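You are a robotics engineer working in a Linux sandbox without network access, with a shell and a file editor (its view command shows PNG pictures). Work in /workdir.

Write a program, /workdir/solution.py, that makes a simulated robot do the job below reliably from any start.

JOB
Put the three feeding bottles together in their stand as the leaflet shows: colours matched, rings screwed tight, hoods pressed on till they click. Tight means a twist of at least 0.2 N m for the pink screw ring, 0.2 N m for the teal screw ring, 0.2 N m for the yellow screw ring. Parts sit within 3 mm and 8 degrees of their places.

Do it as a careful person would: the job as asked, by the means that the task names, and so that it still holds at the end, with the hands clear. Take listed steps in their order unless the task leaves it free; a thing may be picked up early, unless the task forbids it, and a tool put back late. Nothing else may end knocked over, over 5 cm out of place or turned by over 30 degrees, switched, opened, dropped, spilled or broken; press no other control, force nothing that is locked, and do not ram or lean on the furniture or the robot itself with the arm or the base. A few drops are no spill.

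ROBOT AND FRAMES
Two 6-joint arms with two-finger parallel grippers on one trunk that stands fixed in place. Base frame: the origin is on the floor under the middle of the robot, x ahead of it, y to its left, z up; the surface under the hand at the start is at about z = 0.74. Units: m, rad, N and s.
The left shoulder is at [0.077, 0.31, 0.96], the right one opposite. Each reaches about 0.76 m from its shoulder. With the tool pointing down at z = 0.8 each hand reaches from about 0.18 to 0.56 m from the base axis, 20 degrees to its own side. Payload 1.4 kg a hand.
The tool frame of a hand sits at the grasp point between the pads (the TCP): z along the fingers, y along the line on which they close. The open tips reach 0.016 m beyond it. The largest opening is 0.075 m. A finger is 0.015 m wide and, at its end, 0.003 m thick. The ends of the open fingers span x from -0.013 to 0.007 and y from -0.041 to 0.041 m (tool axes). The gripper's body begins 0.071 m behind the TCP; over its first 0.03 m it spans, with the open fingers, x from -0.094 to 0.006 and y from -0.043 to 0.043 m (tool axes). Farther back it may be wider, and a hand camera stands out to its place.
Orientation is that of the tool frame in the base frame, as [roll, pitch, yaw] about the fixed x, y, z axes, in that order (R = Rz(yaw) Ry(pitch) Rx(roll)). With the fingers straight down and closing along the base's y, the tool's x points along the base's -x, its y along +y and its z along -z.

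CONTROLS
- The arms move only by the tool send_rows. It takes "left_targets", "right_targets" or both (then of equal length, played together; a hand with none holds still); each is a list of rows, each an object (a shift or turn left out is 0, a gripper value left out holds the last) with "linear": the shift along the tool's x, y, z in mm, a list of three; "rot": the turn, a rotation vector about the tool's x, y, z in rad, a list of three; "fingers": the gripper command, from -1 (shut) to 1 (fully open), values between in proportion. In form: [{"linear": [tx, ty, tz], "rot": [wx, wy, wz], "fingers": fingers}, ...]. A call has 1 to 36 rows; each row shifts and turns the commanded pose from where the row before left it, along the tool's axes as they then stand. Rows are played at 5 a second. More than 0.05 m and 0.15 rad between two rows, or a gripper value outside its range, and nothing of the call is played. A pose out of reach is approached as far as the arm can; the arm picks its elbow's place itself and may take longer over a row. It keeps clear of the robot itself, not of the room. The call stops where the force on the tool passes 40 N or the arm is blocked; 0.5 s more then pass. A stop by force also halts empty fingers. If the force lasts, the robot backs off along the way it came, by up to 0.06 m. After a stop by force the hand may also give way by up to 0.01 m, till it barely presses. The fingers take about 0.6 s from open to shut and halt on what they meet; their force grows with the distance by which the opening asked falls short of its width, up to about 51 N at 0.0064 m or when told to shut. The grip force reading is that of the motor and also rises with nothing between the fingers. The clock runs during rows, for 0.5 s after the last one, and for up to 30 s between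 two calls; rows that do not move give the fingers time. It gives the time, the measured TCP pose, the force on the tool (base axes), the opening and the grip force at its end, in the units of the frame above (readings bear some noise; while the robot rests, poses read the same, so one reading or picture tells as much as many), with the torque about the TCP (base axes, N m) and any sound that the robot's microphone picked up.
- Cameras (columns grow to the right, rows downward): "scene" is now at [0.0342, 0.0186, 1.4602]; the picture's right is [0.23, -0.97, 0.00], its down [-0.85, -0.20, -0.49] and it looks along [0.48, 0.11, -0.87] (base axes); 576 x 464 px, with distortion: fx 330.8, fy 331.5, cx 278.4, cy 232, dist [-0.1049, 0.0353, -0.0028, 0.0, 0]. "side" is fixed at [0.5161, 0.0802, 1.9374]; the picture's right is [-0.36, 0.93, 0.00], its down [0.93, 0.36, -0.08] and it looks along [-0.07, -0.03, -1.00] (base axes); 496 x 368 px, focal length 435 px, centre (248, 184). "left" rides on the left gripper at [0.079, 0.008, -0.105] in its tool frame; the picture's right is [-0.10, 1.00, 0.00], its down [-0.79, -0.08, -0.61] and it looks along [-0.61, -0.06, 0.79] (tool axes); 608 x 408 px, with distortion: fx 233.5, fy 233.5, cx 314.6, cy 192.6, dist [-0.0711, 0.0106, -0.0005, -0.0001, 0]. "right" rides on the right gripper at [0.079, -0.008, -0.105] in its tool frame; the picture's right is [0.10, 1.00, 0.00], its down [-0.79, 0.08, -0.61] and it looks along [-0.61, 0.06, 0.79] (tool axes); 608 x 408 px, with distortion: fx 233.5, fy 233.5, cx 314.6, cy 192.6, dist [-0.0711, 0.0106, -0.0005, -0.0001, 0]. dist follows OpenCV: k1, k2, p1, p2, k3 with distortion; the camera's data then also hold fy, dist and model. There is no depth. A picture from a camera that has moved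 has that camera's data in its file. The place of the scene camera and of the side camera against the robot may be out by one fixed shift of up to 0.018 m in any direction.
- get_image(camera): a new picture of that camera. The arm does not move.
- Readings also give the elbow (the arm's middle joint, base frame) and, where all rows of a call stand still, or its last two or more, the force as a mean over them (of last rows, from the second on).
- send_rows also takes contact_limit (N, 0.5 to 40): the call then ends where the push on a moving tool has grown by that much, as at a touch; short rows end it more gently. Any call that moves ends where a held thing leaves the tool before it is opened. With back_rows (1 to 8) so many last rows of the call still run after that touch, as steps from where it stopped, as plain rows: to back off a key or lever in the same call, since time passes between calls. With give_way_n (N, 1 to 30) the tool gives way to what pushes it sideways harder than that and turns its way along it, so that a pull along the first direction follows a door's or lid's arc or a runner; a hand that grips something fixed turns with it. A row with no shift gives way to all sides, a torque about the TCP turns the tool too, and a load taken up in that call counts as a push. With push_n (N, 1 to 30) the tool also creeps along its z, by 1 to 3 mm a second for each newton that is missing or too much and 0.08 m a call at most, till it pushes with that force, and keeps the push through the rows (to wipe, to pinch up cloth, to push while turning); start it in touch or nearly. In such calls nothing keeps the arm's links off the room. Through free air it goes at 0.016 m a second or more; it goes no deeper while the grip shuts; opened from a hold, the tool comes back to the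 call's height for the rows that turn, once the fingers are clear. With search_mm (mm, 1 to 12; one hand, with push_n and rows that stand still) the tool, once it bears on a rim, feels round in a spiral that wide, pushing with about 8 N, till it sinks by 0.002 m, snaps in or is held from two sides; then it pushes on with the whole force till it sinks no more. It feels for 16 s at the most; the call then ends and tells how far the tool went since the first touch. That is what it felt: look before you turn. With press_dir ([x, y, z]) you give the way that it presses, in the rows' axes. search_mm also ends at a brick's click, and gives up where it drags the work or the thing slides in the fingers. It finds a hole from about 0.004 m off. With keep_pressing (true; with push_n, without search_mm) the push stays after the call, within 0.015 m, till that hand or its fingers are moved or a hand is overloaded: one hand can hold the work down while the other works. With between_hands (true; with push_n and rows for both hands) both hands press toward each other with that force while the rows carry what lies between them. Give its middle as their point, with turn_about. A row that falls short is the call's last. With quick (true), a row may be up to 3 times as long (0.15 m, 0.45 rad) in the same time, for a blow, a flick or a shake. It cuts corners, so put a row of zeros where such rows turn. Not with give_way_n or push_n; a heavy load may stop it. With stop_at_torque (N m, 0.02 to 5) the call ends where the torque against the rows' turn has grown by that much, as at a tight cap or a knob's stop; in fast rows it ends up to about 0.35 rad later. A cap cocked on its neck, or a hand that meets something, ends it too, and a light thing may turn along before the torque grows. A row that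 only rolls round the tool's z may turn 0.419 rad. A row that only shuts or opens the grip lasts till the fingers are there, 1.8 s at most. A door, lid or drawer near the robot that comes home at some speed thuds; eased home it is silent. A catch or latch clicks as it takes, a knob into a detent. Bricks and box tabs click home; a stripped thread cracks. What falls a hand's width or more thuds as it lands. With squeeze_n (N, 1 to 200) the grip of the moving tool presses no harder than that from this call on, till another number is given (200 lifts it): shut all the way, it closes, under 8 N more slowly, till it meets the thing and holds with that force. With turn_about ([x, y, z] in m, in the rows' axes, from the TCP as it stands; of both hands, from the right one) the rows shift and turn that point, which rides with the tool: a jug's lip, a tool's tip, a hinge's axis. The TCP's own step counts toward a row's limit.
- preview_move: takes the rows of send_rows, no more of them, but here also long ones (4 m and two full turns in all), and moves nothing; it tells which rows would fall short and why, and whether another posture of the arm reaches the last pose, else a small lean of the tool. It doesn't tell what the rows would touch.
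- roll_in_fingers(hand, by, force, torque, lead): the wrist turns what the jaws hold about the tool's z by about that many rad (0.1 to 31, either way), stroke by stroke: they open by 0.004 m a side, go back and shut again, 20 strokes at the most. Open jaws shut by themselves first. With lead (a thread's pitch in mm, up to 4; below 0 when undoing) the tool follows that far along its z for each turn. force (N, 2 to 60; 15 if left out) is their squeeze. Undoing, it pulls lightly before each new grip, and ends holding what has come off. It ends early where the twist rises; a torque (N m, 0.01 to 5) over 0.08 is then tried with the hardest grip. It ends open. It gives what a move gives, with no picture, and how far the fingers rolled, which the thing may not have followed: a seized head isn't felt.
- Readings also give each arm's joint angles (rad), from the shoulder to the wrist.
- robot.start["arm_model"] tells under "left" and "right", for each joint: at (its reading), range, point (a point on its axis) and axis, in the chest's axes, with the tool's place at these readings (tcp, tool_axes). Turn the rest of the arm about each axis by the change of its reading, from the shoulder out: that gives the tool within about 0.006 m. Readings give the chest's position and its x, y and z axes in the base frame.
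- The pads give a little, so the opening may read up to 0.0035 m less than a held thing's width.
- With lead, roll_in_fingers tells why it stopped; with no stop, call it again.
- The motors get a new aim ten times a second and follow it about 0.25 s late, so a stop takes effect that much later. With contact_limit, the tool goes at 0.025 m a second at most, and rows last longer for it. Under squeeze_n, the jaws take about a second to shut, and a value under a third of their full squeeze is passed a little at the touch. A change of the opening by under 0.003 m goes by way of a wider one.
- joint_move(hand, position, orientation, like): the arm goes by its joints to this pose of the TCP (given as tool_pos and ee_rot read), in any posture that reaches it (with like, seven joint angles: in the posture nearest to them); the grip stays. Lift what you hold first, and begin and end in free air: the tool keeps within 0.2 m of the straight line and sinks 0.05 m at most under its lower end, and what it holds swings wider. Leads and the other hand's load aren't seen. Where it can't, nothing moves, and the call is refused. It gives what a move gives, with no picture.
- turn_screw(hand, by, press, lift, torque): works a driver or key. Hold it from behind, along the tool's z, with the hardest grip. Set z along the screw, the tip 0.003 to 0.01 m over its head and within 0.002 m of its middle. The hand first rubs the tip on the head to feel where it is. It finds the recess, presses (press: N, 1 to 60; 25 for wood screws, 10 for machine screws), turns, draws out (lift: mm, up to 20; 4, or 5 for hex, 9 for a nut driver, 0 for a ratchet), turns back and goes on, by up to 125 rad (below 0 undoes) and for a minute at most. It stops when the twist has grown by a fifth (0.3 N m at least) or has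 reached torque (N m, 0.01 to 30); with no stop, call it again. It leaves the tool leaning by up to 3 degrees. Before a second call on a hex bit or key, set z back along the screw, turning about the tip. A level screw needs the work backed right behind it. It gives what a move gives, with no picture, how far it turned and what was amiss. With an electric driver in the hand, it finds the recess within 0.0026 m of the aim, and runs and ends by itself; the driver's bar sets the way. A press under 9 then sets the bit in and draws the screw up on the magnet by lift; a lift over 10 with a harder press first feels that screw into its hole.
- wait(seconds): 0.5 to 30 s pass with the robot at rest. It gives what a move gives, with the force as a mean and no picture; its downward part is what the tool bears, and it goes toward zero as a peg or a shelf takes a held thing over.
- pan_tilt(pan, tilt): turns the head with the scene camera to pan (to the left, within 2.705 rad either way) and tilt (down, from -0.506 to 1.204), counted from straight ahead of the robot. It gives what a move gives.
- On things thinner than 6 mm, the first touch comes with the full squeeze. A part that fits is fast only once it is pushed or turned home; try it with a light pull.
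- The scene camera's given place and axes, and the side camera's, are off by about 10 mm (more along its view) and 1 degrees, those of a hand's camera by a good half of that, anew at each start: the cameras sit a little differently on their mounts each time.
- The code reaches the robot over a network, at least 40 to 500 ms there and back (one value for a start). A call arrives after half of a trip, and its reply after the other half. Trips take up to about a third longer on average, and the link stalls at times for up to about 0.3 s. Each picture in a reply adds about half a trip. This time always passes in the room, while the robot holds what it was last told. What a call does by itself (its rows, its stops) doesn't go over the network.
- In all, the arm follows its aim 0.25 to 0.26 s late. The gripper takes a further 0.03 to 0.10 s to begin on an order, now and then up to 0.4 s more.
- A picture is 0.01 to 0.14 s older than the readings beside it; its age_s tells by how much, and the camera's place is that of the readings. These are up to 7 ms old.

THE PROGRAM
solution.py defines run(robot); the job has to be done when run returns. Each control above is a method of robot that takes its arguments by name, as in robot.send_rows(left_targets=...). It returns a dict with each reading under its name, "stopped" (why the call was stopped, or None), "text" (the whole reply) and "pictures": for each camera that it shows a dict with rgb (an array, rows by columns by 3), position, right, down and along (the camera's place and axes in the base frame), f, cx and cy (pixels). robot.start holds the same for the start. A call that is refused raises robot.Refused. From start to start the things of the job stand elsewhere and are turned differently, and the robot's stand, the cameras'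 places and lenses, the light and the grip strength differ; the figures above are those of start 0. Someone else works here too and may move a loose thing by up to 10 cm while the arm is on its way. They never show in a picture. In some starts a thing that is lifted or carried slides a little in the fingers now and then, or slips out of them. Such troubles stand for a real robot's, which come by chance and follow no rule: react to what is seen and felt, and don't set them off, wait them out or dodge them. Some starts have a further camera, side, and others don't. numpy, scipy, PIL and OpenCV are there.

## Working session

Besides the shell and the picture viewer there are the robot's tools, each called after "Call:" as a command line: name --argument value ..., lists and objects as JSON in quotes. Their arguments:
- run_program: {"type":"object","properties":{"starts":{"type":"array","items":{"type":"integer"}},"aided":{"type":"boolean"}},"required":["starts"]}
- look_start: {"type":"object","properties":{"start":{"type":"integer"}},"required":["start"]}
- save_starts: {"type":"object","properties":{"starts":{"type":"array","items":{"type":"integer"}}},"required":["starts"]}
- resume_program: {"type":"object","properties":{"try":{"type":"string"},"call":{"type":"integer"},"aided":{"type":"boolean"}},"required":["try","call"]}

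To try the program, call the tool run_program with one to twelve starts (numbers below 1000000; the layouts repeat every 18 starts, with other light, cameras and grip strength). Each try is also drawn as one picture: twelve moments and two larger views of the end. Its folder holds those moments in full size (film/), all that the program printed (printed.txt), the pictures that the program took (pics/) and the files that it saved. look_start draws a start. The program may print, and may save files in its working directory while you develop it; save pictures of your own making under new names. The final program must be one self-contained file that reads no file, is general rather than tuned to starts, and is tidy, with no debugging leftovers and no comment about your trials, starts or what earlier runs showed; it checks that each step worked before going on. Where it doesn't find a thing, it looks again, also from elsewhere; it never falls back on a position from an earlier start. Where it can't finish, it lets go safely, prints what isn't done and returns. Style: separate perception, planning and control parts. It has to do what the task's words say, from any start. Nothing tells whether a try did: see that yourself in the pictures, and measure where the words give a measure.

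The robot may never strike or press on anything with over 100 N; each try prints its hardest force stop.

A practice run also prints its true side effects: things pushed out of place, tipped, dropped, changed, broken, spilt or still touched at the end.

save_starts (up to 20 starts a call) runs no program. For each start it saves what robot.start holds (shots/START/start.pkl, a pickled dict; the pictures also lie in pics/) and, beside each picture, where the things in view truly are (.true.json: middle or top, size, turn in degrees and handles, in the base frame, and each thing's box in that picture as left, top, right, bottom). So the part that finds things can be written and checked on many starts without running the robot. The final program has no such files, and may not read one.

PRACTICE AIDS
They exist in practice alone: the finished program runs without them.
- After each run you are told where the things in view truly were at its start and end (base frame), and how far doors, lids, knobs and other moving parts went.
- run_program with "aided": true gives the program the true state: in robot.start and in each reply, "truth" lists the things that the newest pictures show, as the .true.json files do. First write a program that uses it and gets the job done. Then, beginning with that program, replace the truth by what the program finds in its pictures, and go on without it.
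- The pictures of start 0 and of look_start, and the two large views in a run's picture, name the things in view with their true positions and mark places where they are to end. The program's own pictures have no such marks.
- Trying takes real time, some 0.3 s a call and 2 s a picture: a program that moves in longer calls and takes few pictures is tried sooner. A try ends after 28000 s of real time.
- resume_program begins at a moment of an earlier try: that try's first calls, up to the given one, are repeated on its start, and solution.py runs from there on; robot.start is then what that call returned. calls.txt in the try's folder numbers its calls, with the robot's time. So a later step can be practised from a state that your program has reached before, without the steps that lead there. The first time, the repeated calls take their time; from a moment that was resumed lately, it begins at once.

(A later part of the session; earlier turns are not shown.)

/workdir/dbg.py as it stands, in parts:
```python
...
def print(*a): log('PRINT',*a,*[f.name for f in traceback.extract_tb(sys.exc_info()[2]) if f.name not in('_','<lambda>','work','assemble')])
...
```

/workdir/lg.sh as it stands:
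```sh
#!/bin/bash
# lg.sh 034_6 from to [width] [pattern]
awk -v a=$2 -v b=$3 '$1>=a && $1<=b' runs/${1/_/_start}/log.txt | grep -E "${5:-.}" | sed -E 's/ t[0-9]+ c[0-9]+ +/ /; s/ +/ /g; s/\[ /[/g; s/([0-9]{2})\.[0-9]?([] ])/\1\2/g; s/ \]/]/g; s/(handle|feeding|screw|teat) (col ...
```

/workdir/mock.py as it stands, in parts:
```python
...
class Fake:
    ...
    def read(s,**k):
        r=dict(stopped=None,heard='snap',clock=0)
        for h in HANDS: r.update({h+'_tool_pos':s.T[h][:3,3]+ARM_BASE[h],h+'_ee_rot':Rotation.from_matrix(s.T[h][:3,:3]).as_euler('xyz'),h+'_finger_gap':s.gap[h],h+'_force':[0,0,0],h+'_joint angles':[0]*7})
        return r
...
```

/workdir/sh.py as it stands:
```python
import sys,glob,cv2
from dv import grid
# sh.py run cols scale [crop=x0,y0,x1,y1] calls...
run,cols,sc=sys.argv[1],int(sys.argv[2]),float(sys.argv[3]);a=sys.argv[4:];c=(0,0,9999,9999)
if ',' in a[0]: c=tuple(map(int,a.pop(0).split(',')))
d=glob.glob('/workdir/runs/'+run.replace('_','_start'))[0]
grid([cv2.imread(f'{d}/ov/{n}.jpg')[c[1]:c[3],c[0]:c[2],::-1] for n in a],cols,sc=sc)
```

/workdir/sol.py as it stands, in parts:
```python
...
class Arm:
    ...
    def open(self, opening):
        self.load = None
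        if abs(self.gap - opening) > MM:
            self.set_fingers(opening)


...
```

```bash
cd /workdir && ./lg.sh 039_62 262 420 190 | head -120
```

```text
262 MOVED vent straw [556 13 855] t0 [556 12 841] t0 let_go open set_fingers
263 put done straw [552 12 840] y113 t0 true [556 12 841] y71 t0
265 look right 12 d [-0.5 0.1 -0.] bad
265 seat True 1.00 straw [552 11 841] y113 t0 true [556 12 841] y71 t0
265 TASK straw [677 -211 756] y75 t80 true [681 -210 756] y73 t81 -> pink MB 298
267 look right 3 d [0.9 -0.2 1.6] bad
270 look right 0 d [0. 0. 0.] bad blue_straw(1.0 0.46 0.5 1)
270 pick right straw [676 -210 756] y74 t80 true [681 -210 756] y73 t81 site 2 cost 17 tilt 44 incl 20 [4. 76 -47 18 5. 25]
273 settle 3 [2.6 -0.3 4.] F [-5.5 0.1 1.1] 
276 settle 3 [-1.6 -0.7 -1.2] F [-3.3 -0.8 0.3] 
277 MOVED vent straw [681 -210 756] t81 [673 -204 755] t80 close_on grip set_fingers
277 ! {'stopped in row 2 (right hand)': 'the held thing left the tool; the commanded pose is now the measured one'}
277 grip 0.0202 [0.9 -0.2 -1.7]
278 MOVED vent straw [673 -204 755] t80 [678 -197 756] t81 assemble pick glide
278 MOVED teat [492 -311 764] t0 [487 -311 764] t0 assemble pick glide
278 MOVED ring [412 -311 754] t0 [407 -311 754] t0 assemble pick glide
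279 grip 0.0 [0.1 0.3 3.]
279 PRINT The straw of the pink bottle: the blue straw slipped out of the fingers pick glide follow send _check_load
279 FIND ['blue straw', 'blue straw']
282 look scene 19 d bad blue_straw(0.9 0.53 0.4 0)
282 found straw [673 -196 758] y42 t78 true [678 -197 756] y42 t81
284 look right 14 d [0.3 -0.1 0.1] bad
286 look right 8 d [0.8 -0.3 0.3] bad
288 look right 11 d [-0.2 0.9 0.3] bad
290 look right 4 d [0.1 -0.1 -0.1] bad
290 TASK straw [716 -316 754] y26 t78 true [721 -315 753] y29 t76 -> teal MB 298
292 look right 0 d [0. 0. 0.] bad blue_straw(1.0 0.21 0.2 2)
294 look right 3 d [0.2 -0. 0.2] bad
297 look right 1 d [0.1 0. 0.1] bad
297 pick right straw [716 -316 754] y26 t78 true [721 -315 753] y29 t76 site 2 cost 19 tilt 43 incl 36 [-8. 78 -48 18 2. 56]
299 settle 2 [0.2 1.6 2.1] F [-1.3 0.6 1.5] 
302 settle 3 [1.6 -0.8 1.6] F [-2.2 -0.8 0.1] 
303 MOVED vent straw [721 -315 753] t76 [723 -307 753] t76 close_on grip set_fingers
303 grip 0.0 [-0.3 0.1 -1.2]
305 PRINT The straw of the teal bottle: the fingers did not close well on the blue straw pick close_on
305 TASK straw [716 -316 754] y26 t78 true [722 -306 753] y41 t76 -> teal MB 298
307 look right 0 d [0. 0. 0.] bad blue_straw(1.0 0.37 0.6 29)
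309 look right 2 d [0.5 0.1 0.7] bad blue_straw(1.0 0.32 0.6 10)
309 found straw [730 -314 749] y53 t73 true [722 -306 753] y41 t76
311 look right 2 d [0. -0.2 0.2] bad
311 PRINT The straw of the teal bottle: the blue straw is not where it was pick
311 FIND ['blue straw']
313 look scene 20 d bad blue_straw(1.0 0.69 0.4 0)
315 look right 12 d [-0.3 -0.5 -0.4] bad
317 look right 9 d [0.3 -0. 0.2] bad
319 look right 6 d [0.1 -0.1 -0.4] bad
319 TASK straw [674 -198 757] y44 t81 true [678 -197 756] y42 t81 -> pink MB 298
321 look right 2 d [0.8 0.4 1.3] bad
325 look right 2 d [-0.6 -0.5 -0.8] bad
325 pick right straw [674 -198 757] y44 t81 true [678 -197 756] y42 t81 site 5 cost 27 tilt 36 incl -22 [12 81 -63 39 -11 -24]
329 settle 4 [-3. -1.1 -2.] F [-3.1 0.4 -0.3] 
329 PRINT The straw of the pink bottle: the right hand is held off its aim pick close_on settle
329 TASK straw [719 -307 753] y52 t74 true [722 -306 753] y41 t76 -> pink MB 298
331 look right 1 d [0.1 0.3 0.5] bad
333 look right 6 d [0.5 -0.4 0.5] bad blue_straw(1.0 0.42 0.6 9)
333 pick right straw [721 -308 753] y53 t73 true [722 -306 753] y41 t76 site 5 cost 18 tilt 55 incl -24 [-10 82 -56 23 40 -66]
335 settle 2 [-2.6 0.2 -2.] F [-1.6 0.9 0.1] 
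339 settle 4 [-0.8 -1.2 0.8] F [-2.2 1.2 0.6] 
340 MOVED vent straw [723 -307 753] t76 [740 -278 753] t76 close_on grip set_fingers
340 grip 0.0 [-1.5 0.2 -5.3]
342 PRINT The straw of the pink bottle: the fingers did not close well on the blue straw pick close_on
342 TASK straw [721 -308 753] y53 t73 true [740 -278 753] y-78 t76 -> pink MB 298
344 look right 1 d [0. -0.6 0.4] bad blue_straw(1.0 0.00 0.0 0)
344 found straw [739 -279 752] y59 t74 true [740 -278 753] y-78 t76
346 look right 1 d [-0.1 0.2 -0.2] bad
348 look right 1 d [0.6 -0.5 0.9] bad
348 pick right straw [736 -279 754] y60 t76 true [740 -278 753] y-78 t76 site 5 cost 20 tilt 50 incl -22 [-1. 81 -56 18 15 -43]
350 settle 2 [2.2 0. 0.9] F [-4.9 0. -0.5] 
352 MOVED vent straw [740 -278 753] t76 [744 -277 753] t76 close_on settle glide
353 settle 3 [1.4 -0.2 3.1] F [-3.7 0.8 1.3] 
354 MOVED vent straw [744 -277 753] t76 [789 -262 753] t76 close_on grip set_fingers
354 grip 0.0 [-2.9 0.3 -7.8]
356 PRINT The straw of the pink bottle: the fingers did not close well on the blue straw pick close_on
356 TASK straw [736 -279 754] y60 t76 true [789 -262 753] y-145 t76 -> teal MB 298
358 look right 0 d [0. 0. 0.] bad blue_straw(1.0 0.18 0.4 3)
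360 look right 5 d [-0.3 0.3 -0.1] bad blue_straw(1.0 0.14 0.4 11)
360 found straw [795 -261 750] y0 t79 true [789 -262 753] y-145 t76
362 look right 7 d [0.5 -0.4 0.6] bad
365 look right 1 d [0. -0.6 -0.4] bad
365 pick right straw [787 -262 754] y-2 t78 true [789 -262 753] y-145 t76 site 2 cost 29 tilt 49 incl -47 [1. 85 -54 12 7. -110]
367 settle 2 [-2. 1.5 -2.9] F [-3.7 -0.4 0.3] 
368 settle 1 [-0.7 -0.4 -0.8] F [-4.1 -0.6 0.5] 
369 MOVED vent straw [789 -262 753] t76 [808 -257 753] t76 close_on grip set_fingers
369 grip 0.0 [1.4 -0.9 2.3]
371 MOVED teat [487 -311 764] t0 [482 -310 764] t0 pick close_on glide
371 MOVED ring [407 -311 754] t0 [402 -309 754] t0 pick close_on glide
371 PRINT The straw of the teal bottle: the fingers did not close well on the blue straw pick close_on
371 TASK straw [787 -262 754] y-2 t78 true [808 -257 753] y-166 t76 -> teal MB 298
373 look right 0 d [0. 0. 0.] bad blue_straw(1.0 0.36 0.7 11)
373 found straw [804 -260 755] y-27 t76 true [808 -257 753] y-166 t76
375 look right 3 d [0.7 -0.1 0.8] bad
375 found straw [805 -259 755] y-28 t75 true [808 -257 753] y-166 t76
377 look right 1 d [0.6 -0.5 1.1] bad blue_straw(0.6 0.43 0.9 7)
377 pick right straw [805 -259 755] y-28 t76 true [808 -257 753] y-166 t76 site 2 cost 13 tilt 51 incl 47 [-5. 89 -61 12 9. 103]
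379 settle 2 [-2.5 0.9 -1.8] F [-4.2 0.2 0.2] 
381 MOVED vent straw [808 -257 753] t76 [815 -260 753] t76 close_on settle glide
382 settle 3 [-0.3 -0.4 -0.9] F [-1.9 0.7 0.2] 
383 grip 0.032 [2.6 0.1 1.7]
385 PRINT The straw of the teal bottle: the fingers did not close well on the blue straw pick close_on
385 TASK straw [805 -259 755] y-28 t76 true [815 -260 753] y174 t76 -> teal MB 298
388 look right 1 d [-0.1 0. -0.4] bad
390 look right 1 d [0.8 0.5 1.1] bad
390 pick right straw [811 -259 755] y-19 t77 true [815 -260 753] y174 t76 site 2 cost 34 tilt 51 incl 47 [-2. 90 -62 12 -4. 113]
392 settle 2 [0.5 0. -1.] F [-5.1 0.7 1.9] 
394 MOVED vent straw [815 -260 753] t76 [824 -262 753] t76 close_on settle glide
395 settle 3 [-1. -0.5 -0.8] F [-3.9 -0.3 0.9] 
396 MOVED vent straw [824 -262 753] t76 [837 -262 753] t76 close_on grip set_fingers
396 grip 0.0 [-2.4 0.2 -8.8]
398 PRINT The straw of the teal bottle: the fingers did not close well on the blue straw pick close_on
398 TASK straw [674 -198 756] y45 t81 true [675 -198 756] y48 t82 -> pink MB 298
400 look right 2 d [0.8 0.2 1.5] bad
402 look right 2 d [-0.3 -0.4 -0.7] bad blue_straw(0.7 0.45 0.6 12)
402 pick right straw [673 -199 757] y49 t81 true [675 -198 756] y48 t82 site 2 cost 23 tilt 37 incl 27 [3. 76 -49 27 1. 46]
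405 MOVED vent straw [678 -197 756] t81 [674 -199 756] t82 close_on settle glide
406 settle 4 [1.2 0.7 2.3] F [-3.1 -0.7 0.2] 
409 MOVED teat [482 -310 764] t0 [478 -309 764] t0 close_on settle glide
409 settle 3 [-2. -1. 0.3] F [-2.9 -0.5 0.6] 
410 grip 0.0253 [0.4 -0.2 0.2]
411 glide [-4.2 -0.2 -8.8] F [3.1 0.1 0.2] straw [660 -211 774] y40 t82 true [660 -208 775] y47 t83 gap 0.0253
412 look right 3 d [-0.3 0. -0.3] bad HELD [41 0.6 -5.7] [-53 -0.3 20]
```

```bash
cd /workdir && python3 sh.py 039_62 3 1 267 270 282 294 297 325 && ls runs/039_start62 && ls runs/039_start62/film | head -20
```

```text
calls.txt
film
film.png
log.txt
moves.pkl
ov
pics
printed.txt
solution.py
st
tk
00_0s.png
01_42s.png
02_93s.png
03_166s.png
04_233s.png
05_373s.png
06_511s.png
07_760s.png
08_889s.png
09_1041s.png
10_1288s.png
11_1471s.png
```

View /workdir/v/a.png

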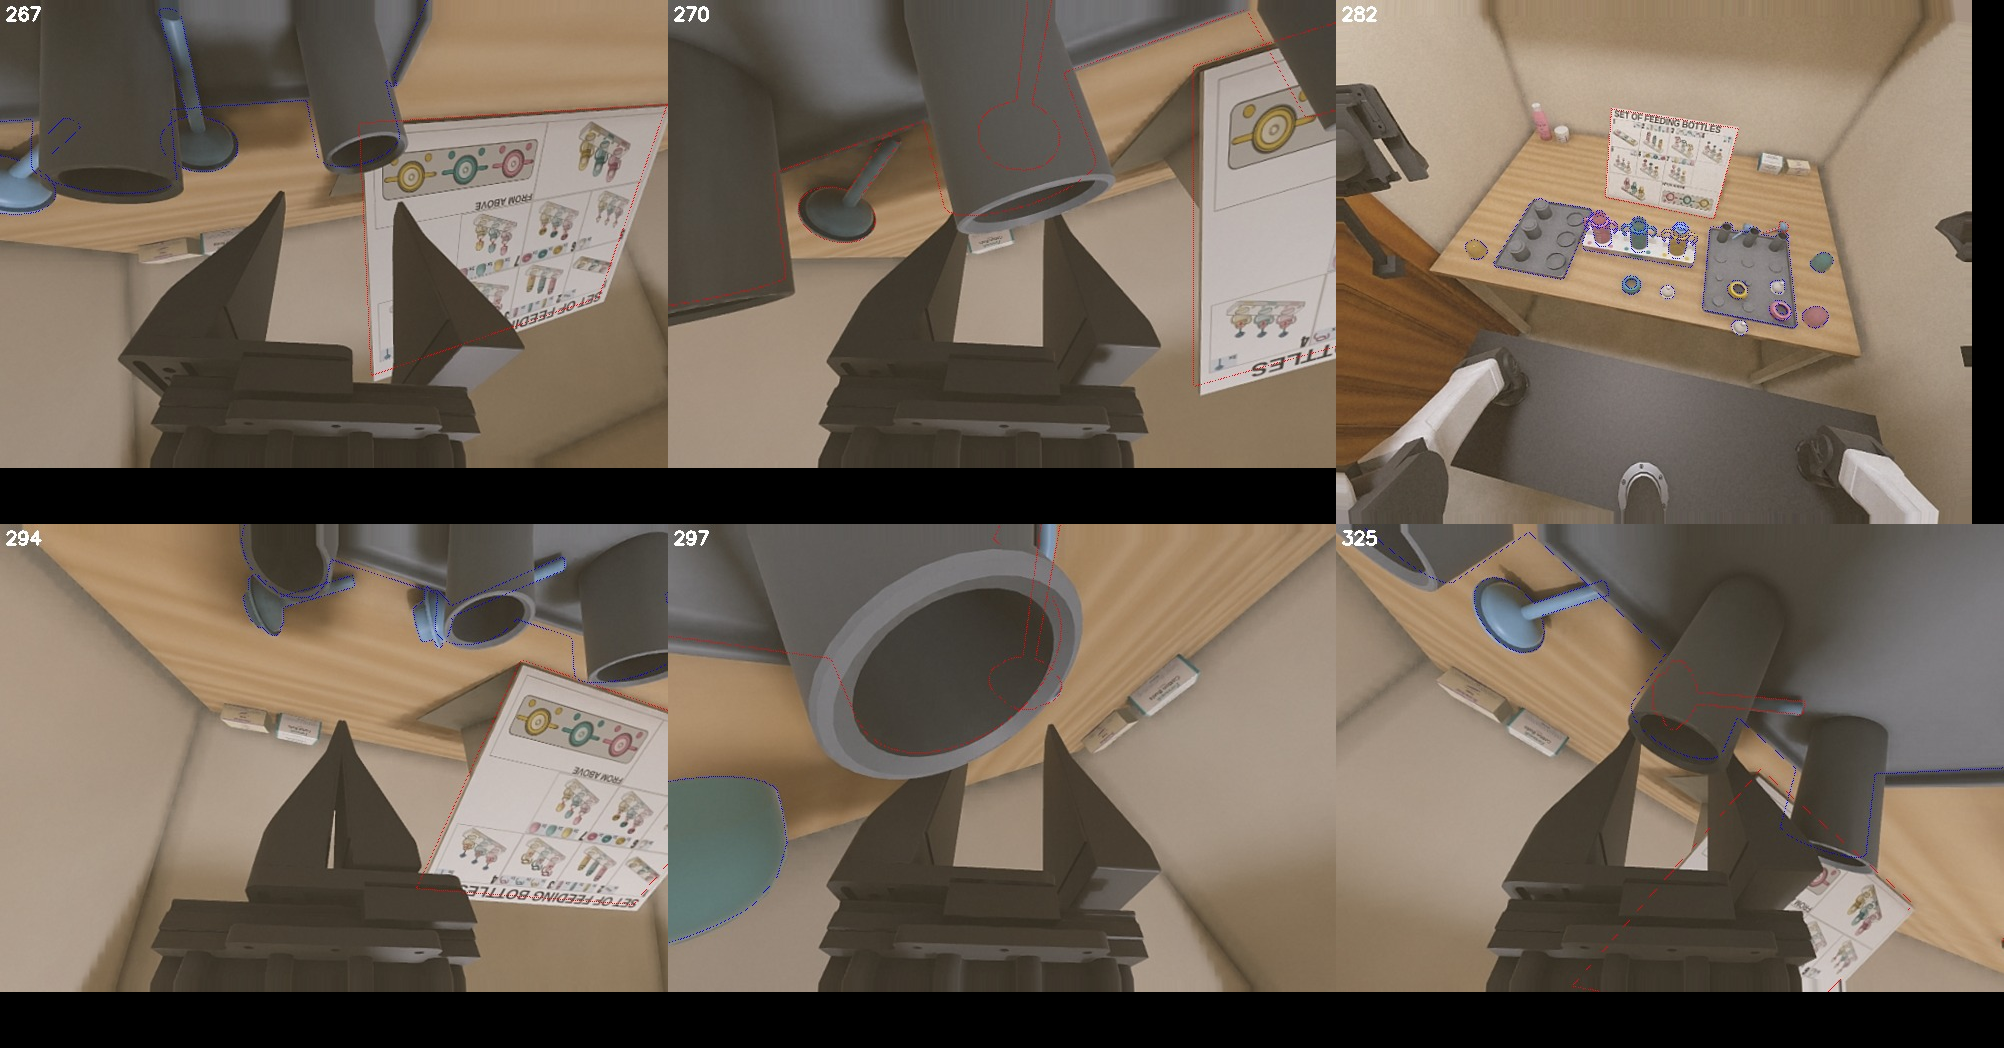

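```bash
cd /workdir && cat > ps.py <<'E'
import glob,re,sys,collections
rows=[]
for f in sorted(glob.glob('runs/0*/log.txt')):
    run=f.split('/')[1]
    if int(run[:3])<int(sys.argv[1]): continue
    L=open(f).read().split('\n')
    for i,l in enumerate(L):
        m=re.match(r'(\d+) t\d+ c\d+ +pick (\w+) \w+ (\w+) \[ *([-\d.]+) +([-\d.]+) +([-\d.]+) *\] y(-?\d+) t(\d+) .*site (\d+) cost ([\d.]+|inf) tilt (\d+) incl (-?\d+)',l)
        if not m: continue
        res='ok'
        for k in L[i+1:i+60]:
            if 'PRINT' in k:
                res='close' if 'close well' in k else 'slip' if 'slipped' in k else 'slid' if 'slid' in k else 'held' if 'held off' in k and 'close_on' in k else 'short' if 'close_on' in k else 'ok';break
            if ' put done' in k or 'relay done' in k: break
        rows.append((run.replace('_start','_'),*m.groups(),res))
C=collections.defaultdict(collections.Counter)
for r in rows: C[r[3],int(r[9]),'lie' if int(r[8])>30 else 'up'][r[-1]]+=1
for k in sorted(C): print(k,dict(C[k]))
for r in rows:
    if len(sys.argv)>2 and r[3] in sys.argv[2:] and (r[-1]!='ok' or int(r[9])>0): print(r[0],r[1],r[3],'%.0f %.0f'%(float(r[4]),float(r[5])),'t'+r[8],'s'+r[9],'c'+r[10],'tilt',r[11],'incl',r[12],r[-1])
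E
python3 ps.py 34 straw
```

```text
('collar', 0, 'lie') {'close': 1}
('collar', 0, 'up') {'ok': 7, 'close': 1}
('collar', 1, 'up') {'ok': 4}
('collar', 2, 'up') {'ok': 11}
('collar', 3, 'up') {'ok': 4}
('collar', 4, 'lie') {'ok': 1}
('collar', 4, 'up') {'ok': 4}
('collar', 5, 'lie') {'ok': 3}
('collar', 5, 'up') {'ok': 1, 'close': 1}
('collar', 6, 'up') {'ok': 1}
('collar', 7, 'lie') {'ok': 1}
('collar', 7, 'up') {'close': 1}
('collar', 8, 'lie') {'ok': 16}
('collar', 8, 'up') {'ok': 1}
('collar', 10, 'up') {'close': 1}
('collar', 11, 'lie') {'ok': 4}
('collar', 12, 'lie') {'ok': 1}
('collar', 18, 'lie') {'ok': 4}
('collar', 19, 'lie') {'ok': 2}
('collar', 24, 'lie') {'ok': 8}
('collar', 25, 'lie') {'ok': 6}
('collar', 30, 'lie') {'ok': 2}
('collar', 31, 'lie') {'ok': 2}
('collar', 35, 'lie') {'ok': 14}
('collar', 36, 'lie') {'ok': 2}
('collar', 38, 'lie') {'ok': 1}
('hood', 0, 'up') {'ok': 23}
('hood', 1, 'up') {'ok': 5, 'slip': 2}
('ring', 0, 'up') {'ok': 31, 'close': 1}
('ring', 1, 'up') {'ok': 9}
('straw', 0, 'lie') {'ok': 38, 'short': 1}
('straw', 1, 'lie') {'ok': 11, 'slip': 1, 'held': 1}
('straw', 2, 'lie') {'ok': 4, 'close': 9, 'held': 1, 'slip': 3}
('straw', 2, 'up') {'ok': 1, 'close': 1}
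('straw', 3, 'lie') {'ok': 2}
('straw', 4, 'lie') {'ok': 3}
('straw', 5, 'lie') {'held': 1, 'close': 2, 'ok': 1}
('straw', 6, 'lie') {'ok': 1}
('teat', 0, 'up') {'ok': 13}
('teat', 1, 'up') {'slip': 1, 'close': 2, 'ok': 1}
034_6 186 straw 484 102 t76 s1 c6.3 tilt 23 incl -21 ok
034_6 235 straw 456 -391 t76 s1 c4.5 tilt 23 incl 7 ok
035_11 371 straw 547 -132 t73 s4 c11.8 tilt 19 incl -2 ok
035_6 191 straw 485 102 t76 s1 c6.9 tilt 8 incl -7 ok
036_39 498 straw 211 -291 t77 s3 c14.8 tilt 20 incl -7 ok
036_43 482 straw 384 -214 t78 s1 c3.0 tilt 15 incl 14 ok
036_44 450 straw 679 -221 t76 s1 c15.6 tilt 40 incl 13 slip
036_44 494 straw 713 -324 t77 s2 c18.9 tilt 44 incl 36 ok
036_51 233 straw 482 -320 t77 s1 c2.2 tilt 8 incl 7 ok
036_51 283 straw 759 -107 t77 s2 c20.5 tilt 39 incl -39 ok
039_54 235 straw 519 -255 t81 s2 c8.9 tilt 29 incl 22 ok
039_54 259 straw 617 -94 t78 s2 c15.9 tilt 37 incl 22 close
039_54 277 straw 617 -103 t79 s2 c22.9 tilt 41 incl 7 held
039_55 255 straw 308 -196 t80 s1 c6.8 tilt 11 incl -7 ok
039_57 209 straw 238 151 t76 s0 c4.6 tilt 8 incl -6 short
039_57 218 straw 214 -284 t77 s3 c15.4 tilt 19 incl -7 ok
039_60 246 straw 454 -381 t76 s1 c4.6 tilt 19 incl 12 ok
039_60 271 straw 475 111 t76 s1 c7.3 tilt 7 incl -5 ok
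039_61 267 straw 372 -214 t80 s1 c3.0 tilt 26 incl -7 ok
039_61 291 straw 698 -360 t78 s1 c9.3 tilt 29 incl 18 held
039_61 299 straw 698 -357 t77 s1 c14.1 tilt 29 incl 18 ok
039_62 270 straw 677 -210 t80 s2 c17.3 tilt 44 incl 20 slip
039_62 297 straw 717 -316 t78 s2 c19.3 tilt 43 incl 36 close
039_62 325 straw 674 -198 t81 s5 c27.1 tilt 36 incl -22 held
039_62 333 straw 721 -309 t73 s5 c18.8 tilt 55 incl -24 close
039_62 348 straw 736 -279 t76 s5 c20.7 tilt 50 incl -22 close
039_62 365 straw 788 -263 t78 s2 c29.8 tilt 49 incl -47 close
039_62 377 straw 806 -259 t76 s2 c13.5 tilt 51 incl 47 close
039_62 390 straw 812 -260 t77 s2 c34.1 tilt 51 incl 47 close
039_62 402 straw 673 -199 t81 s2 c23.7 tilt 37 incl 27 slip
039_63 270 straw 617 -130 t80 s2 c7.5 tilt 27 incl 20 slip
039_63 296 straw 750 -216 t76 s6 c19.1 tilt 57 incl 18 ok
039_63 353 straw 482 208 t179 s4 c16.7 tilt 54 incl 0 ok
039_63 397 straw 632 -170 t77 s5 c15.6 tilt 26 incl -12 ok
039_65 233 straw 555 -136 t73 s4 c11.7 tilt 12 incl 0 ok
039_68 291 straw 636 -264 t76 s1 c7.9 tilt 15 incl 15 ok
039_68 324 straw 454 253 t11 s2 c4.0 tilt 2 incl -2 ok
039_68 357 straw 451 261 t18 s2 c7.6 tilt 0 incl 0 close
039_69 280 straw 761 -114 t77 s2 c17.3 tilt 49 incl 5 close
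039_69 297 straw 760 -111 t76 s2 c19.1 tilt 41 incl -41 close
039_69 309 straw 766 -115 t76 s2 c20.4 tilt 40 incl -40 close
039_69 319 straw 777 -114 t76 s2 c27.8 tilt 45 incl -45 close
039_69 334 straw 787 -93 t77 s2 c11.5 tilt 55 incl -22 ok
```

```bash
cd /workdir && sed -n 1,470p src/b_see.py
```

```text
# ======================================================================================
# Perception: pictures
# ======================================================================================

BORDER = 30


@lru_cache(None)
def undistortion(width, height, fx, fy, cx, cy, distortion):
    lens = np.array([[fx, 0, cx], [0, fy, cy], [0, 0, 1]])
    ideal = np.array([[fx, 0, cx + BORDER], [0, fx, cy + BORDER], [0, 0, 1]])
    u, v = cv2.initUndistortRectifyMap(lens, np.array(distortion, float), None, ideal,
                                       (width + 2 * BORDER, height + 2 * BORDER), cv2.CV_32FC1)
    return u, v, (u >= 0) & (u <= width - 1) & (v >= 0) & (v <= height - 1)


def sample(image, pixels, order=cv2.INTER_LINEAR):
    return cv2.remap(image, pixels.astype(np.float32), None, order)


def pick_pixels(image, pixels):
    index = np.clip(np.round(pixels).astype(int), 0, np.array(image.shape[1::-1]) - 1)
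    return image[index[..., 1], index[..., 0]]


def grow(mask, pixels):
    return cv2.dilate(mask.view(np.uint8), np.ones((2 * pixels + 1,) * 2, np.uint8)).view(bool)


def unblurred(strength, low, high):
    """Membership by the strength of a colour, without the fringe that bleeds out of a strong patch."""
    peak = cv2.dilate(strength, np.ones((7, 7), np.uint8))
    return ramp(strength, low, high) * ramp(strength / np.maximum(peak, low), 0.3, 0.55)


class Picture:
    """An undistorted picture with a map from 0 to 1 for each colour class."""

    def __init__(self, data, camera):
        self.camera = camera
        self.focal = data["f"]
        self.centre = np.array([data["cx"], data["cy"]]) + BORDER
        rgb = np.asarray(data["rgb"], np.uint8)
        u, v, self.valid = undistortion(rgb.shape[1], rgb.shape[0], data["f"], data.get("fy", data["f"]),
                                        data["cx"], data["cy"], tuple(data.get("dist", [0] * 5)))
        self.rgb = cv2.remap(rgb, u, v, cv2.INTER_CUBIC, borderMode=cv2.BORDER_REPLICATE)
        self.size = np.array(self.valid.shape[::-1])
        smooth = cv2.GaussianBlur(self.rgb.astype(np.float32), (0, 0), 0.7)
        self.lab = cv2.cvtColor(smooth / 255, cv2.COLOR_RGB2Lab) * np.float32([0.7, 1, 1])
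        self.classes = self._classify(*cv2.split(cv2.log(smooth + 6)))
        self.classes["grey edge"] = np.minimum(np.hypot(*np.gradient(self.lab[..., 0])), 2) * self.classes["grey"]

    def _classify(self, red, green, blue):
        """Colours are judged against the wood of the table, which takes out cast and exposure."""
        a, b = red - green, green - blue
        spots = np.stack(np.meshgrid(np.arange(0.3, 0.9, 0.015), np.arange(-0.4, 0.7, 0.015), [TABLE]), -1)
        pixels = self.project(spots.reshape(-1, 3))
        found = np.stack([pick_pixels(channel, pixels) for channel in (a, b, green)], 1)
        wood = (pick_pixels(self.valid, pixels) & (abs(found[:, 0] - 0.19) < 0.13) & (found[:, 2] > 4.5)
                & (abs(found[:, 0] + found[:, 1] - 0.52) < 0.22))
        if self.camera.picture is not None:
            wood &= abs(found[:, 1] - self.camera.wood[1]) < 0.07
        if wood.sum() > 150:
            self.camera.wood = np.median(found[wood], 0).tolist()
        wood_a, wood_b, wood_light = self.camera.wood
        a, b, light = a - wood_a + 0.165, b - wood_b + 0.28, green - wood_light
        off_wood = b - 1.7 * a
        tone = a + b + 0.45 * light
        plain = ramp(abs(off_wood), 0.2, 0.1)
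        cool = ramp(0.35 * a - b - 0.24 * light, -0.045, 0.0)
        return {
            "pink": unblurred(-off_wood, 0.1, 0.25),
            "teal": unblurred(off_wood, 0.1, 0.22) * ramp(a, 0.03, -0.05) * (1 - cool),
            "yellow": unblurred(off_wood - 0.3 * np.maximum(a - 0.2, 0), 0.04, 0.14) * ramp(a, -0.01, 0.04),
            "blue": ramp(a + 0.3 * b + 0.13 * light, 0.0, -0.08) * ramp(off_wood, 0.02, 0.08) * cool,
            "white": plain * ramp(tone, 0.0, 0.08) * ramp(tone, 0.33, 0.23) * ramp(light, -0.65, -0.35),
            "grey": plain * ramp(tone, 0.16, 0.02),
            "dark": (ramp(green - float(np.median(green[:260:8, ::8])), -0.17, -0.43)
                     * ramp(cv2.dilate(cv2.blur(green, (5, 5)), np.ones((31, 31), np.uint8)) - green, 0.1, 0.25)),
            "wood": plain * ramp(tone, 0.31, 0.38) * ramp(a + b, 0.75, 0.65) * ramp(light, -0.6, -0.45),
        }

    def extract(self, colours):
        """A light copy that holds nothing but some of the colour classes."""
        extract = copy(self)
        extract.rgb = extract.lab = None
        extract.classes = {colour: self.classes[colour] for colour in colours}
        return extract

    def project(self, points):
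        return self.to_pixels(carry(inv(self.camera.pose), points))

    def to_pixels(self, seen):
        return self.centre + self.focal * seen[..., :2] / np.maximum(seen[..., 2:], 0.005)

    def on_level(self, pixel, height):
        """Where the ray through a pixel comes down to a height; None if it does not."""
        eye = self.camera.pose
        ray = eye[:3, :3] @ np.r_[(pixel - self.centre) / self.focal, 1]
        return eye[:3, 3] + ray * (height - eye[2, 3]) / ray[2] if ray[2] < -0.15 * norm(ray) else None


Patch = namedtuple("Patch", "depth colour sharp pixels points")


def sketch(picture, shape, colour, seen_pose):
    """The convex patches that a shape covers in a picture, for a pose given from the camera."""
    seen = carry(seen_pose, shape.points)
    pixels, depths = picture.to_pixels(seen).astype(np.float32), norm(seen)
    means = np.add.reduceat(seen, shape.starts[:-1]) / np.diff(shape.starts)[:, None]
    patches = []
    for piece, start, end, depth in zip(shape.pieces, shape.starts, shape.starts[1:], norm(means)):
        ahead = start + np.flatnonzero(seen[start:end, 2] > 0.015)
        if len(ahead) > 2:
            hull = ahead[cv2.convexHull(pixels[ahead], returnPoints=False)[:, 0]]
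            patches.append(Patch(float(depths.max() if piece.flat else depth), piece.colour or colour, piece.sharp,
                                 pixels[hull], shape.points[hull]))
    return patches


class Window:
    """A rectangle of a picture in which patches are painted from far to near."""

    def __init__(self, picture, patches, margin):
        pixels = np.concatenate([patch.pixels for patch in patches])
        self.low = np.clip(pixels.min(0).astype(int), 0, picture.size - 1) - margin
        self.high = np.clip(pixels.max(0).astype(int), 0, picture.size - 1) + margin + 2

    def cut(self, image):
        out = np.zeros((self.high - self.low)[::-1], image.dtype)
        (left, top), (right, bottom) = np.maximum(self.low, 0), np.minimum(self.high, image.shape[::-1])
        out[top - self.low[1]:bottom - self.low[1], left - self.low[0]:right - self.low[0]] = image[top:bottom, left:right]
        return out

    def depth(self, patches):
        out = np.full((self.high - self.low)[::-1], np.inf, np.float32)
        for patch in sorted(patches, key=lambda patch: -patch.depth):
            cv2.fillConvexPoly(out, ((patch.pixels - self.low) * 16).astype(np.int32), patch.depth, shift=4)
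        return out

    def mask(self, patches):
        return np.isfinite(self.depth(patches))


# ======================================================================================
# Perception: one Kalman filter over a tree of uncertain poses
# ======================================================================================

class Filter:
    def __init__(self):
        self.nodes = []
        self.covariance = np.zeros((0, 0))

    def add(self, node, size):
        self.nodes.append(node)
        self.covariance = np.pad(self.covariance, (0, size))
        return slice(len(self.covariance) - size, len(self.covariance))

    def update(self, jacobian, information, pull):
        """Take in a measurement of jacobian @ error, given in information form."""
        cross = self.covariance @ jacobian.T
        gain = cross @ inv(np.eye(len(pull)) + information @ jacobian @ cross)
        covariance = self.covariance - gain @ information @ cross.T
        self.covariance = (covariance + covariance.T) / 2
        correction = gain @ pull
        for node in self.nodes:
            node.nudge(correction[node.slot])


class Node:
    """A pose relative to a parent; its error is a small move in its own axes."""

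    def __init__(self, belief, size=6):
        self.belief = belief
        self.slot = belief.add(self, size)
        self.parent = None
        self.local = np.eye(4)

    @property
    def pose(self):
        return self.local if self.parent is None else self.parent.pose @ self.local

    @property
    def position(self):
        return self.pose[:3, 3]

    def place(self, parent, local, *spreads):
        """Start afresh at a pose."""
        self.parent, self.local = parent, local
        self.belief.covariance[self.slot] = self.belief.covariance[:, self.slot] = 0
        self.loosen(self.spread(*spreads))

    def spread(self, mm, degrees, pivot=None):
        """A covariance from spreads along and about the parent's axes; turns are about the origin or a pivot."""
        axes = adjoint(inv(self.local) @ shift(self.local[:3, 3] if pivot is None else pivot))
        return axes @ np.diag(np.r_[np.ones(3) * mm * MM, np.ones(3) * degrees * DEG] ** 2) @ axes.T

    def loosen(self, covariance):
        self.belief.covariance[self.slot, self.slot] += covariance

    def change_axes(self, change):
        """Move the pose by a known change in its own axes."""
        carried, covariance = adjoint(inv(change)), self.belief.covariance
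        covariance[self.slot] = carried @ covariance[self.slot]
        covariance[:, self.slot] = covariance[:, self.slot] @ carried.T
        self.local = self.local @ change

    def nudge(self, delta):
        self.local = self.local @ small_move(delta)

    def own_motion(self):
        return adjoint(self.pose)

    def motion(self):
        """How the errors of the whole filter move this pose in the base frame."""
        out = np.zeros((6, len(self.belief.covariance))) if self.parent is None else self.parent.motion()
        out[:, self.slot] = self.own_motion()
        return out


class Camera(Node):
    def __init__(self, belief):
        super().__init__(belief)
        self.wood = (0.165, 0.28, 5.1)
        self.picture = None


class Tool(Node):
    """Where a hand truly is: the joint readings plus offsets, sag and an error that drifts with posture."""

    OFFSET_SPREAD = np.array([12, 12, 15, 30, 35, 25]) * 1e-3
    DRIFT_SPREAD = np.array([1.5, 1.5, 2, 3, 3, 3]) * 1e-3
    SAG = np.array([0, 0.8, 0, 8.5, 13, 0]) * 1e-3
    BACKLASH = np.array([2.8, 0.9, 0.3, 0.3, 1.1, 0.8]) * 1e-3

    def __init__(self, belief, hand):
        super().__init__(belief, 12)
        self.parent = Node(belief)
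        self.parent.place(None, shift(ARM_BASE[hand]) @ spin(Y, -DEG), 4, (0.4, 0.5, 0))
        self.loosen(np.diag(np.r_[self.OFFSET_SPREAD, self.DRIFT_SPREAD] ** 2))
        self.offset, self.drift, self.reading, self.bend, self.side = np.zeros((5, 6))

    @property
    def joints(self):
        return self.reading + self.bend + self.offset + self.drift

    def follow(self, reading):
        """Take a new joint reading; the drifting error fades with the way gone."""
        step = reading - self.reading
        kept = np.exp(-norm(step) / 1.5)
        drift = slice(self.slot.start + 6, self.slot.stop)
        self.belief.covariance[drift] *= kept
        self.belief.covariance[:, drift] *= kept
        self.belief.covariance[drift, drift] += (1 - kept**2) * np.diag(self.DRIFT_SPREAD**2)
        self.side = np.clip(self.side + step / 0.004, -1, 1)
        self.reading, self.drift = reading, self.drift * kept
        self.bend = self.SAG * gravity_torques(reading) - self.BACKLASH * self.side
        self.nudge(np.zeros(12))

    def reading_for(self, joints, side=0):
        plain = joints - self.offset - self.drift
        return plain - self.SAG * gravity_torques(plain) + self.BACKLASH * side

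    def solve(self, tools):
        return solve_joints(inv(self.parent.pose) @ tools)

    def frames(self, joints):
        return self.parent.pose @ link_frames(joints)

    def nudge(self, delta):
        self.offset, self.drift = self.offset + delta[:6], self.drift + delta[6:]
        self.local = link_frames(self.joints)[-1]

    def own_motion(self):
        origins, axes = joint_lines(self.frames(self.joints))
        return np.tile(np.c_[np.cross(origins, axes), axes].T, 2)


class Thing(Node):
    def __init__(self, belief, kind, colour):
        super().__init__(belief)
        self.kind, self.colour, self.shape = kind, colour, SHAPES.get(kind)
        self.known = self.may_have_fallen = False
        self.misses = self.times_seen = 0
        self.sightings, self.tried_grasps = [], []

    def __str__(self):
        return f"{self.colour} {self.kind}"

    def spread(self, *spreads):
        """A round part's turn about its own axis cannot be seen and is left alone."""
        free = np.r_[np.ones(5), self.kind == "collar" or self.kind not in STEPS]
        return super().spread(*spreads) * np.outer(free, free)

    def place(self, parent, local, *spreads):
        super().place(parent, local, *spreads)
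        self.known, self.misses, self.sightings = True, 0, []

    @property
    def lost(self):
        return self.misses > 0 or self.times_seen < 2

    @property
    def leeway(self):
        """How far from its last place the thing may turn up."""
        return np.inf if self.misses > 3 or self.times_seen < 2 else max(0.13 * self.lost, 2 * self.shape.radius)

    def lose(self):
        """The thing has fallen, and may be anywhere."""
        self.place(None, self.pose, 0, 0)
        self.known, self.may_have_fallen, self.times_seen = False, True, 0

    def rides_on(self, other):
        return self.parent is other or isinstance(self.parent, Thing) and self.parent.rides_on(other)


# ======================================================================================
# Perception: fitting one thing to one picture
# ======================================================================================

def best_shift(picture, own, others, reach, spread=np.inf):
    """Slide patches over the colour classes: the best shift, the pixels explained, and their share."""
    window = Window(picture, own, reach + 3)
    own_depth, other_depth = window.depth(own), window.depth(others)
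    inside = np.isfinite(own_depth)
    open_view = window.cut(picture.valid) & (other_depth > np.median([patch.depth for patch in own]))
    core = (slice(reach, -reach),) * 2
    score = 0
    for colour in sorted({patch.colour for patch in own}):
        taken = grow(window.mask([patch for patch in others if patch.colour == colour]), 1)
        evidence = (2 * window.cut(picture.classes[colour]) - 1) * (open_view & ~taken)
        template = inside & (window.depth([patch for patch in own if patch.colour == colour]) == own_depth)
        score = score + cv2.matchTemplate(evidence, template[core].astype(np.float32), cv2.TM_CCORR)
        if colour == own[0].colour:
            band = grow(inside, 3) & ~grow(inside, 1)
            score -= cv2.matchTemplate(np.maximum(evidence, 0), band[core].astype(np.float32), cv2.TM_CCORR)
    area = max(inside[core].sum(), 1)
    steps = np.arange(-reach, reach + 1)
    row, column = np.unravel_index(np.argmax(score - 0.01 * area * (steps**2 + steps[:, None] ** 2) / spread**2),
                                   score.shape)
    return np.array([steps[column], steps[row]], float), score[row, column], score[row, column] / area


class Fit:
    """The small move of a thing that lays its outline on the colour edges of a picture."""

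    EDGE_NOISE = 1.2
    MODEL_ERROR = np.r_[[0.25 * MM] * 3, [0.1 * DEG] * 3]
    ROUGHNESS = {"tube tray": 6, "post tray": 6}
    # clear plastic mirrors its surroundings near its outline and loses its colour there
    FRINGE = {"bottle": 8 * MM, "hood": 3 * MM}

    def __init__(self, picture, thing, others, prior, roam=False):
        self.picture, self.thing, self.others = picture, thing, others
        self.prior = prior + 1e-12 * np.eye(6)
        self.start = inv(picture.camera.pose) @ thing.pose
        self.delta, self.pull, self.information = np.zeros(6), np.zeros(6), np.zeros((6, 6))
        self.support = self.surprise = self.fill = 0.0
        self.fringe = int(self.FRINGE.get(thing.kind, 0) * picture.focal / norm(self.start[:3, 3]))
        # away from the table a teat looks like the walls and the paper behind it, so any edge has to do
        self.any_edge = thing.kind == "teat" and thing.position[2] > TABLE + 0.03
        self.in_view = self._share_in_view()
        if self.in_view > (0.3 if thing.kind in STEPS and not isinstance(thing.parent, Thing) else 0.12):
            self._refine(self._roam() if roam else self._slide())

    @property
    def good(self):
        faint = self.thing.colour == "yellow" and self.thing.kind in ("bottle", "hood")
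        support, fill = (0.66, 0.2) if self.any_edge else (0.38, 0.35) if faint else (0.55, 0.45)
        return self.support > support and self.fill > fill and self.surprise < 25

    def beats(self, rival):
        return self.good and (rival is None or not rival.good or self.support > rival.support + 0.12)

    def _sketch(self):
        return sketch(self.picture, self.thing.shape, self.thing.colour, self.start @ small_move(self.delta))

    def _share_in_view(self):
        points = self.thing.shape.points
        seen = carry(self.start, points[:: 1 + len(points) // 150])
        pixels = self.picture.to_pixels(seen)
        shown = pick_pixels(self.picture.valid, pixels) & (seen[:, 2] > 0.02)
        shown &= ((pixels > 0) & (pixels < self.picture.size)).all(1)
        own = self._sketch() if shown.any() else []
        if not own:
            return 0.0
        window = Window(self.picture, own, 2)
        return np.mean(shown & (pick_pixels(window.depth(self.others), pixels - window.low) > norm(seen)))

    def _pixel_jacobian(self, points, directions):
        """How a small move of the thing carries its points along directions in the picture."""
        pose = self.start @ small_move(self.delta)
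        seen = carry(pose, points)
        push = np.c_[directions, -(directions * seen[:, :2]).sum(1) / seen[:, 2]] * self.picture.focal / seen[:, 2:]
        return np.c_[push @ self.start[:3, :3], np.cross(points, push @ pose[:3, :3])]

    def _slide(self):
        """Take out the bulk of the error by a shift in the picture; gives the covariance that is left."""
        own = self._sketch()
        points, pixels = (np.concatenate(part) for part in zip(*[(patch.points, patch.pixels) for patch in own]))
        shown = ((pixels > 0) & (pixels < self.picture.size)).all(1)
        if not shown.any():
            return self.prior
        jacobian = self._pixel_jacobian(np.tile(points[shown].mean(0), (2, 1)), np.eye(2))
        scatter = jacobian @ self.prior @ jacobian.T
        spread = np.sqrt(scatter.diagonal().max())
        if spread < 1.5:
            return self.prior
        moved = best_shift(self.picture, own, self.others, int(min(3 * spread, 50)), spread)[0]
        gain = self.prior @ jacobian.T @ inv(scatter + 2 * np.eye(2))
        self.delta = gain @ moved
        return self.prior - gain @ jacobian @ self.prior

    def _roam(self):
        """Try many poses at once and narrow in on those whose outline runs along edges; gives the covariance left."""
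        picture, covariance, random = self.picture, self.prior, np.random.default_rng(0)
        shown = picture.valid.astype(np.float32)
        for patch in self.others:
            if patch.depth < norm(self.start[:3, 3]) or patch.colour == "dark":
                cv2.fillConvexPoly(shown, patch.pixels.astype(np.int32), 0)
        for width in (7, 5, 4, 3, 2, 2):
            for colour, *outline in self._outline():
                points, _, normals = (values[:: 1 + len(values) // 100] for values in outline)
                deltas = random.multivariate_normal(self.delta, covariance, 1000)
                moved = points @ Rotation.from_rotvec(-deltas[:, 3:]).as_matrix() + deltas[:, None, :3]
                pixels = picture.to_pixels(carry(self.start, moved))
                inside, outside = pixels - width * normals, pixels + width * normals
                contrast = ramp(norm(sample(picture.lab, inside) - sample(picture.lab, outside)), 2, 10)
                member = picture.classes[colour]
                ending = sample(member, inside - self.fringe * normals) - sample(member, outside) * (not self.any_edge)
                scores = ((contrast + ending - 1) * sample(shown, outside)).mean(1)
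                best = deltas[np.argsort(0.005 * (deltas @ inv(self.prior) * deltas).sum(1) - scores)[:50]]
                self.delta, covariance = best.mean(0), 1.5 * np.cov(best.T)
        return covariance

    def _outline(self):
        """Points of the visible outline for each colour: on the thing, in the picture, and outward normals."""
        own = self._sketch()
        if not own:
            return
        window = Window(self.picture, own, 4)
        pose = self.start @ small_move(self.delta)
        farthest = max(patch.depth for patch in own)
        cover = window.depth(self.others + [patch._replace(depth=0) for patch in own
                                            if not patch.sharp and patch.depth < farthest])
        cover = cv2.erode(np.where(window.cut(self.picture.valid), cover, 0), np.ones((5, 5), np.uint8))
        for colour in sorted({patch.colour for patch in own if patch.sharp}):
            patches = [patch for patch in own if patch.sharp and patch.colour == colour]
            depth = window.depth(patches)
            clear = np.isfinite(depth) & (depth <= cover)
            if colour == self.thing.colour and clear.any():
                self.fill = window.cut(self.picture.classes[colour])[clear].mean()
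            first = np.concatenate([patch.points for patch in patches])
            second = np.concatenate([part for patch in patches for part in (patch.points[1:], patch.points[:1])])
            ends = np.r_[0, np.cumsum(norm(second - first))]
            spacing = max(2.5 * norm(pose[:3, 3]) / self.picture.focal, self.thing.shape.radius / 60)
            along = np.interp(np.arange(0, ends[-1] - 1e-9, spacing), ends, np.arange(len(ends)))
            edge = along.astype(int)
            points = first[edge] + (along - edge)[:, None] * (second - first)[edge]
            seen = carry(pose, points)
            pixels = self.picture.to_pixels(seen)
            tangents = (self.picture.to_pixels(carry(pose, second)) - self.picture.to_pixels(carry(pose, first)))[edge]
            normals = tangents[:, ::-1] * (1, -1) / (norm(tangents)[:, None] + 1e-9)
            keep = np.isinf(pick_pixels(depth, pixels + 1.8 * normals - window.low))
            keep &= pick_pixels(cover, pixels - window.low) > norm(seen)
            alike = np.less(*(window.depth([patch for patch in self.others if (patch.colour == colour) == same])
                              for same in (True, False)))
            keep &= ~pick_pixels(alike, pixels + 3 * normals - window.low)
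            if keep.any():
                yield colour, points[keep], pixels[keep], normals[keep]
```

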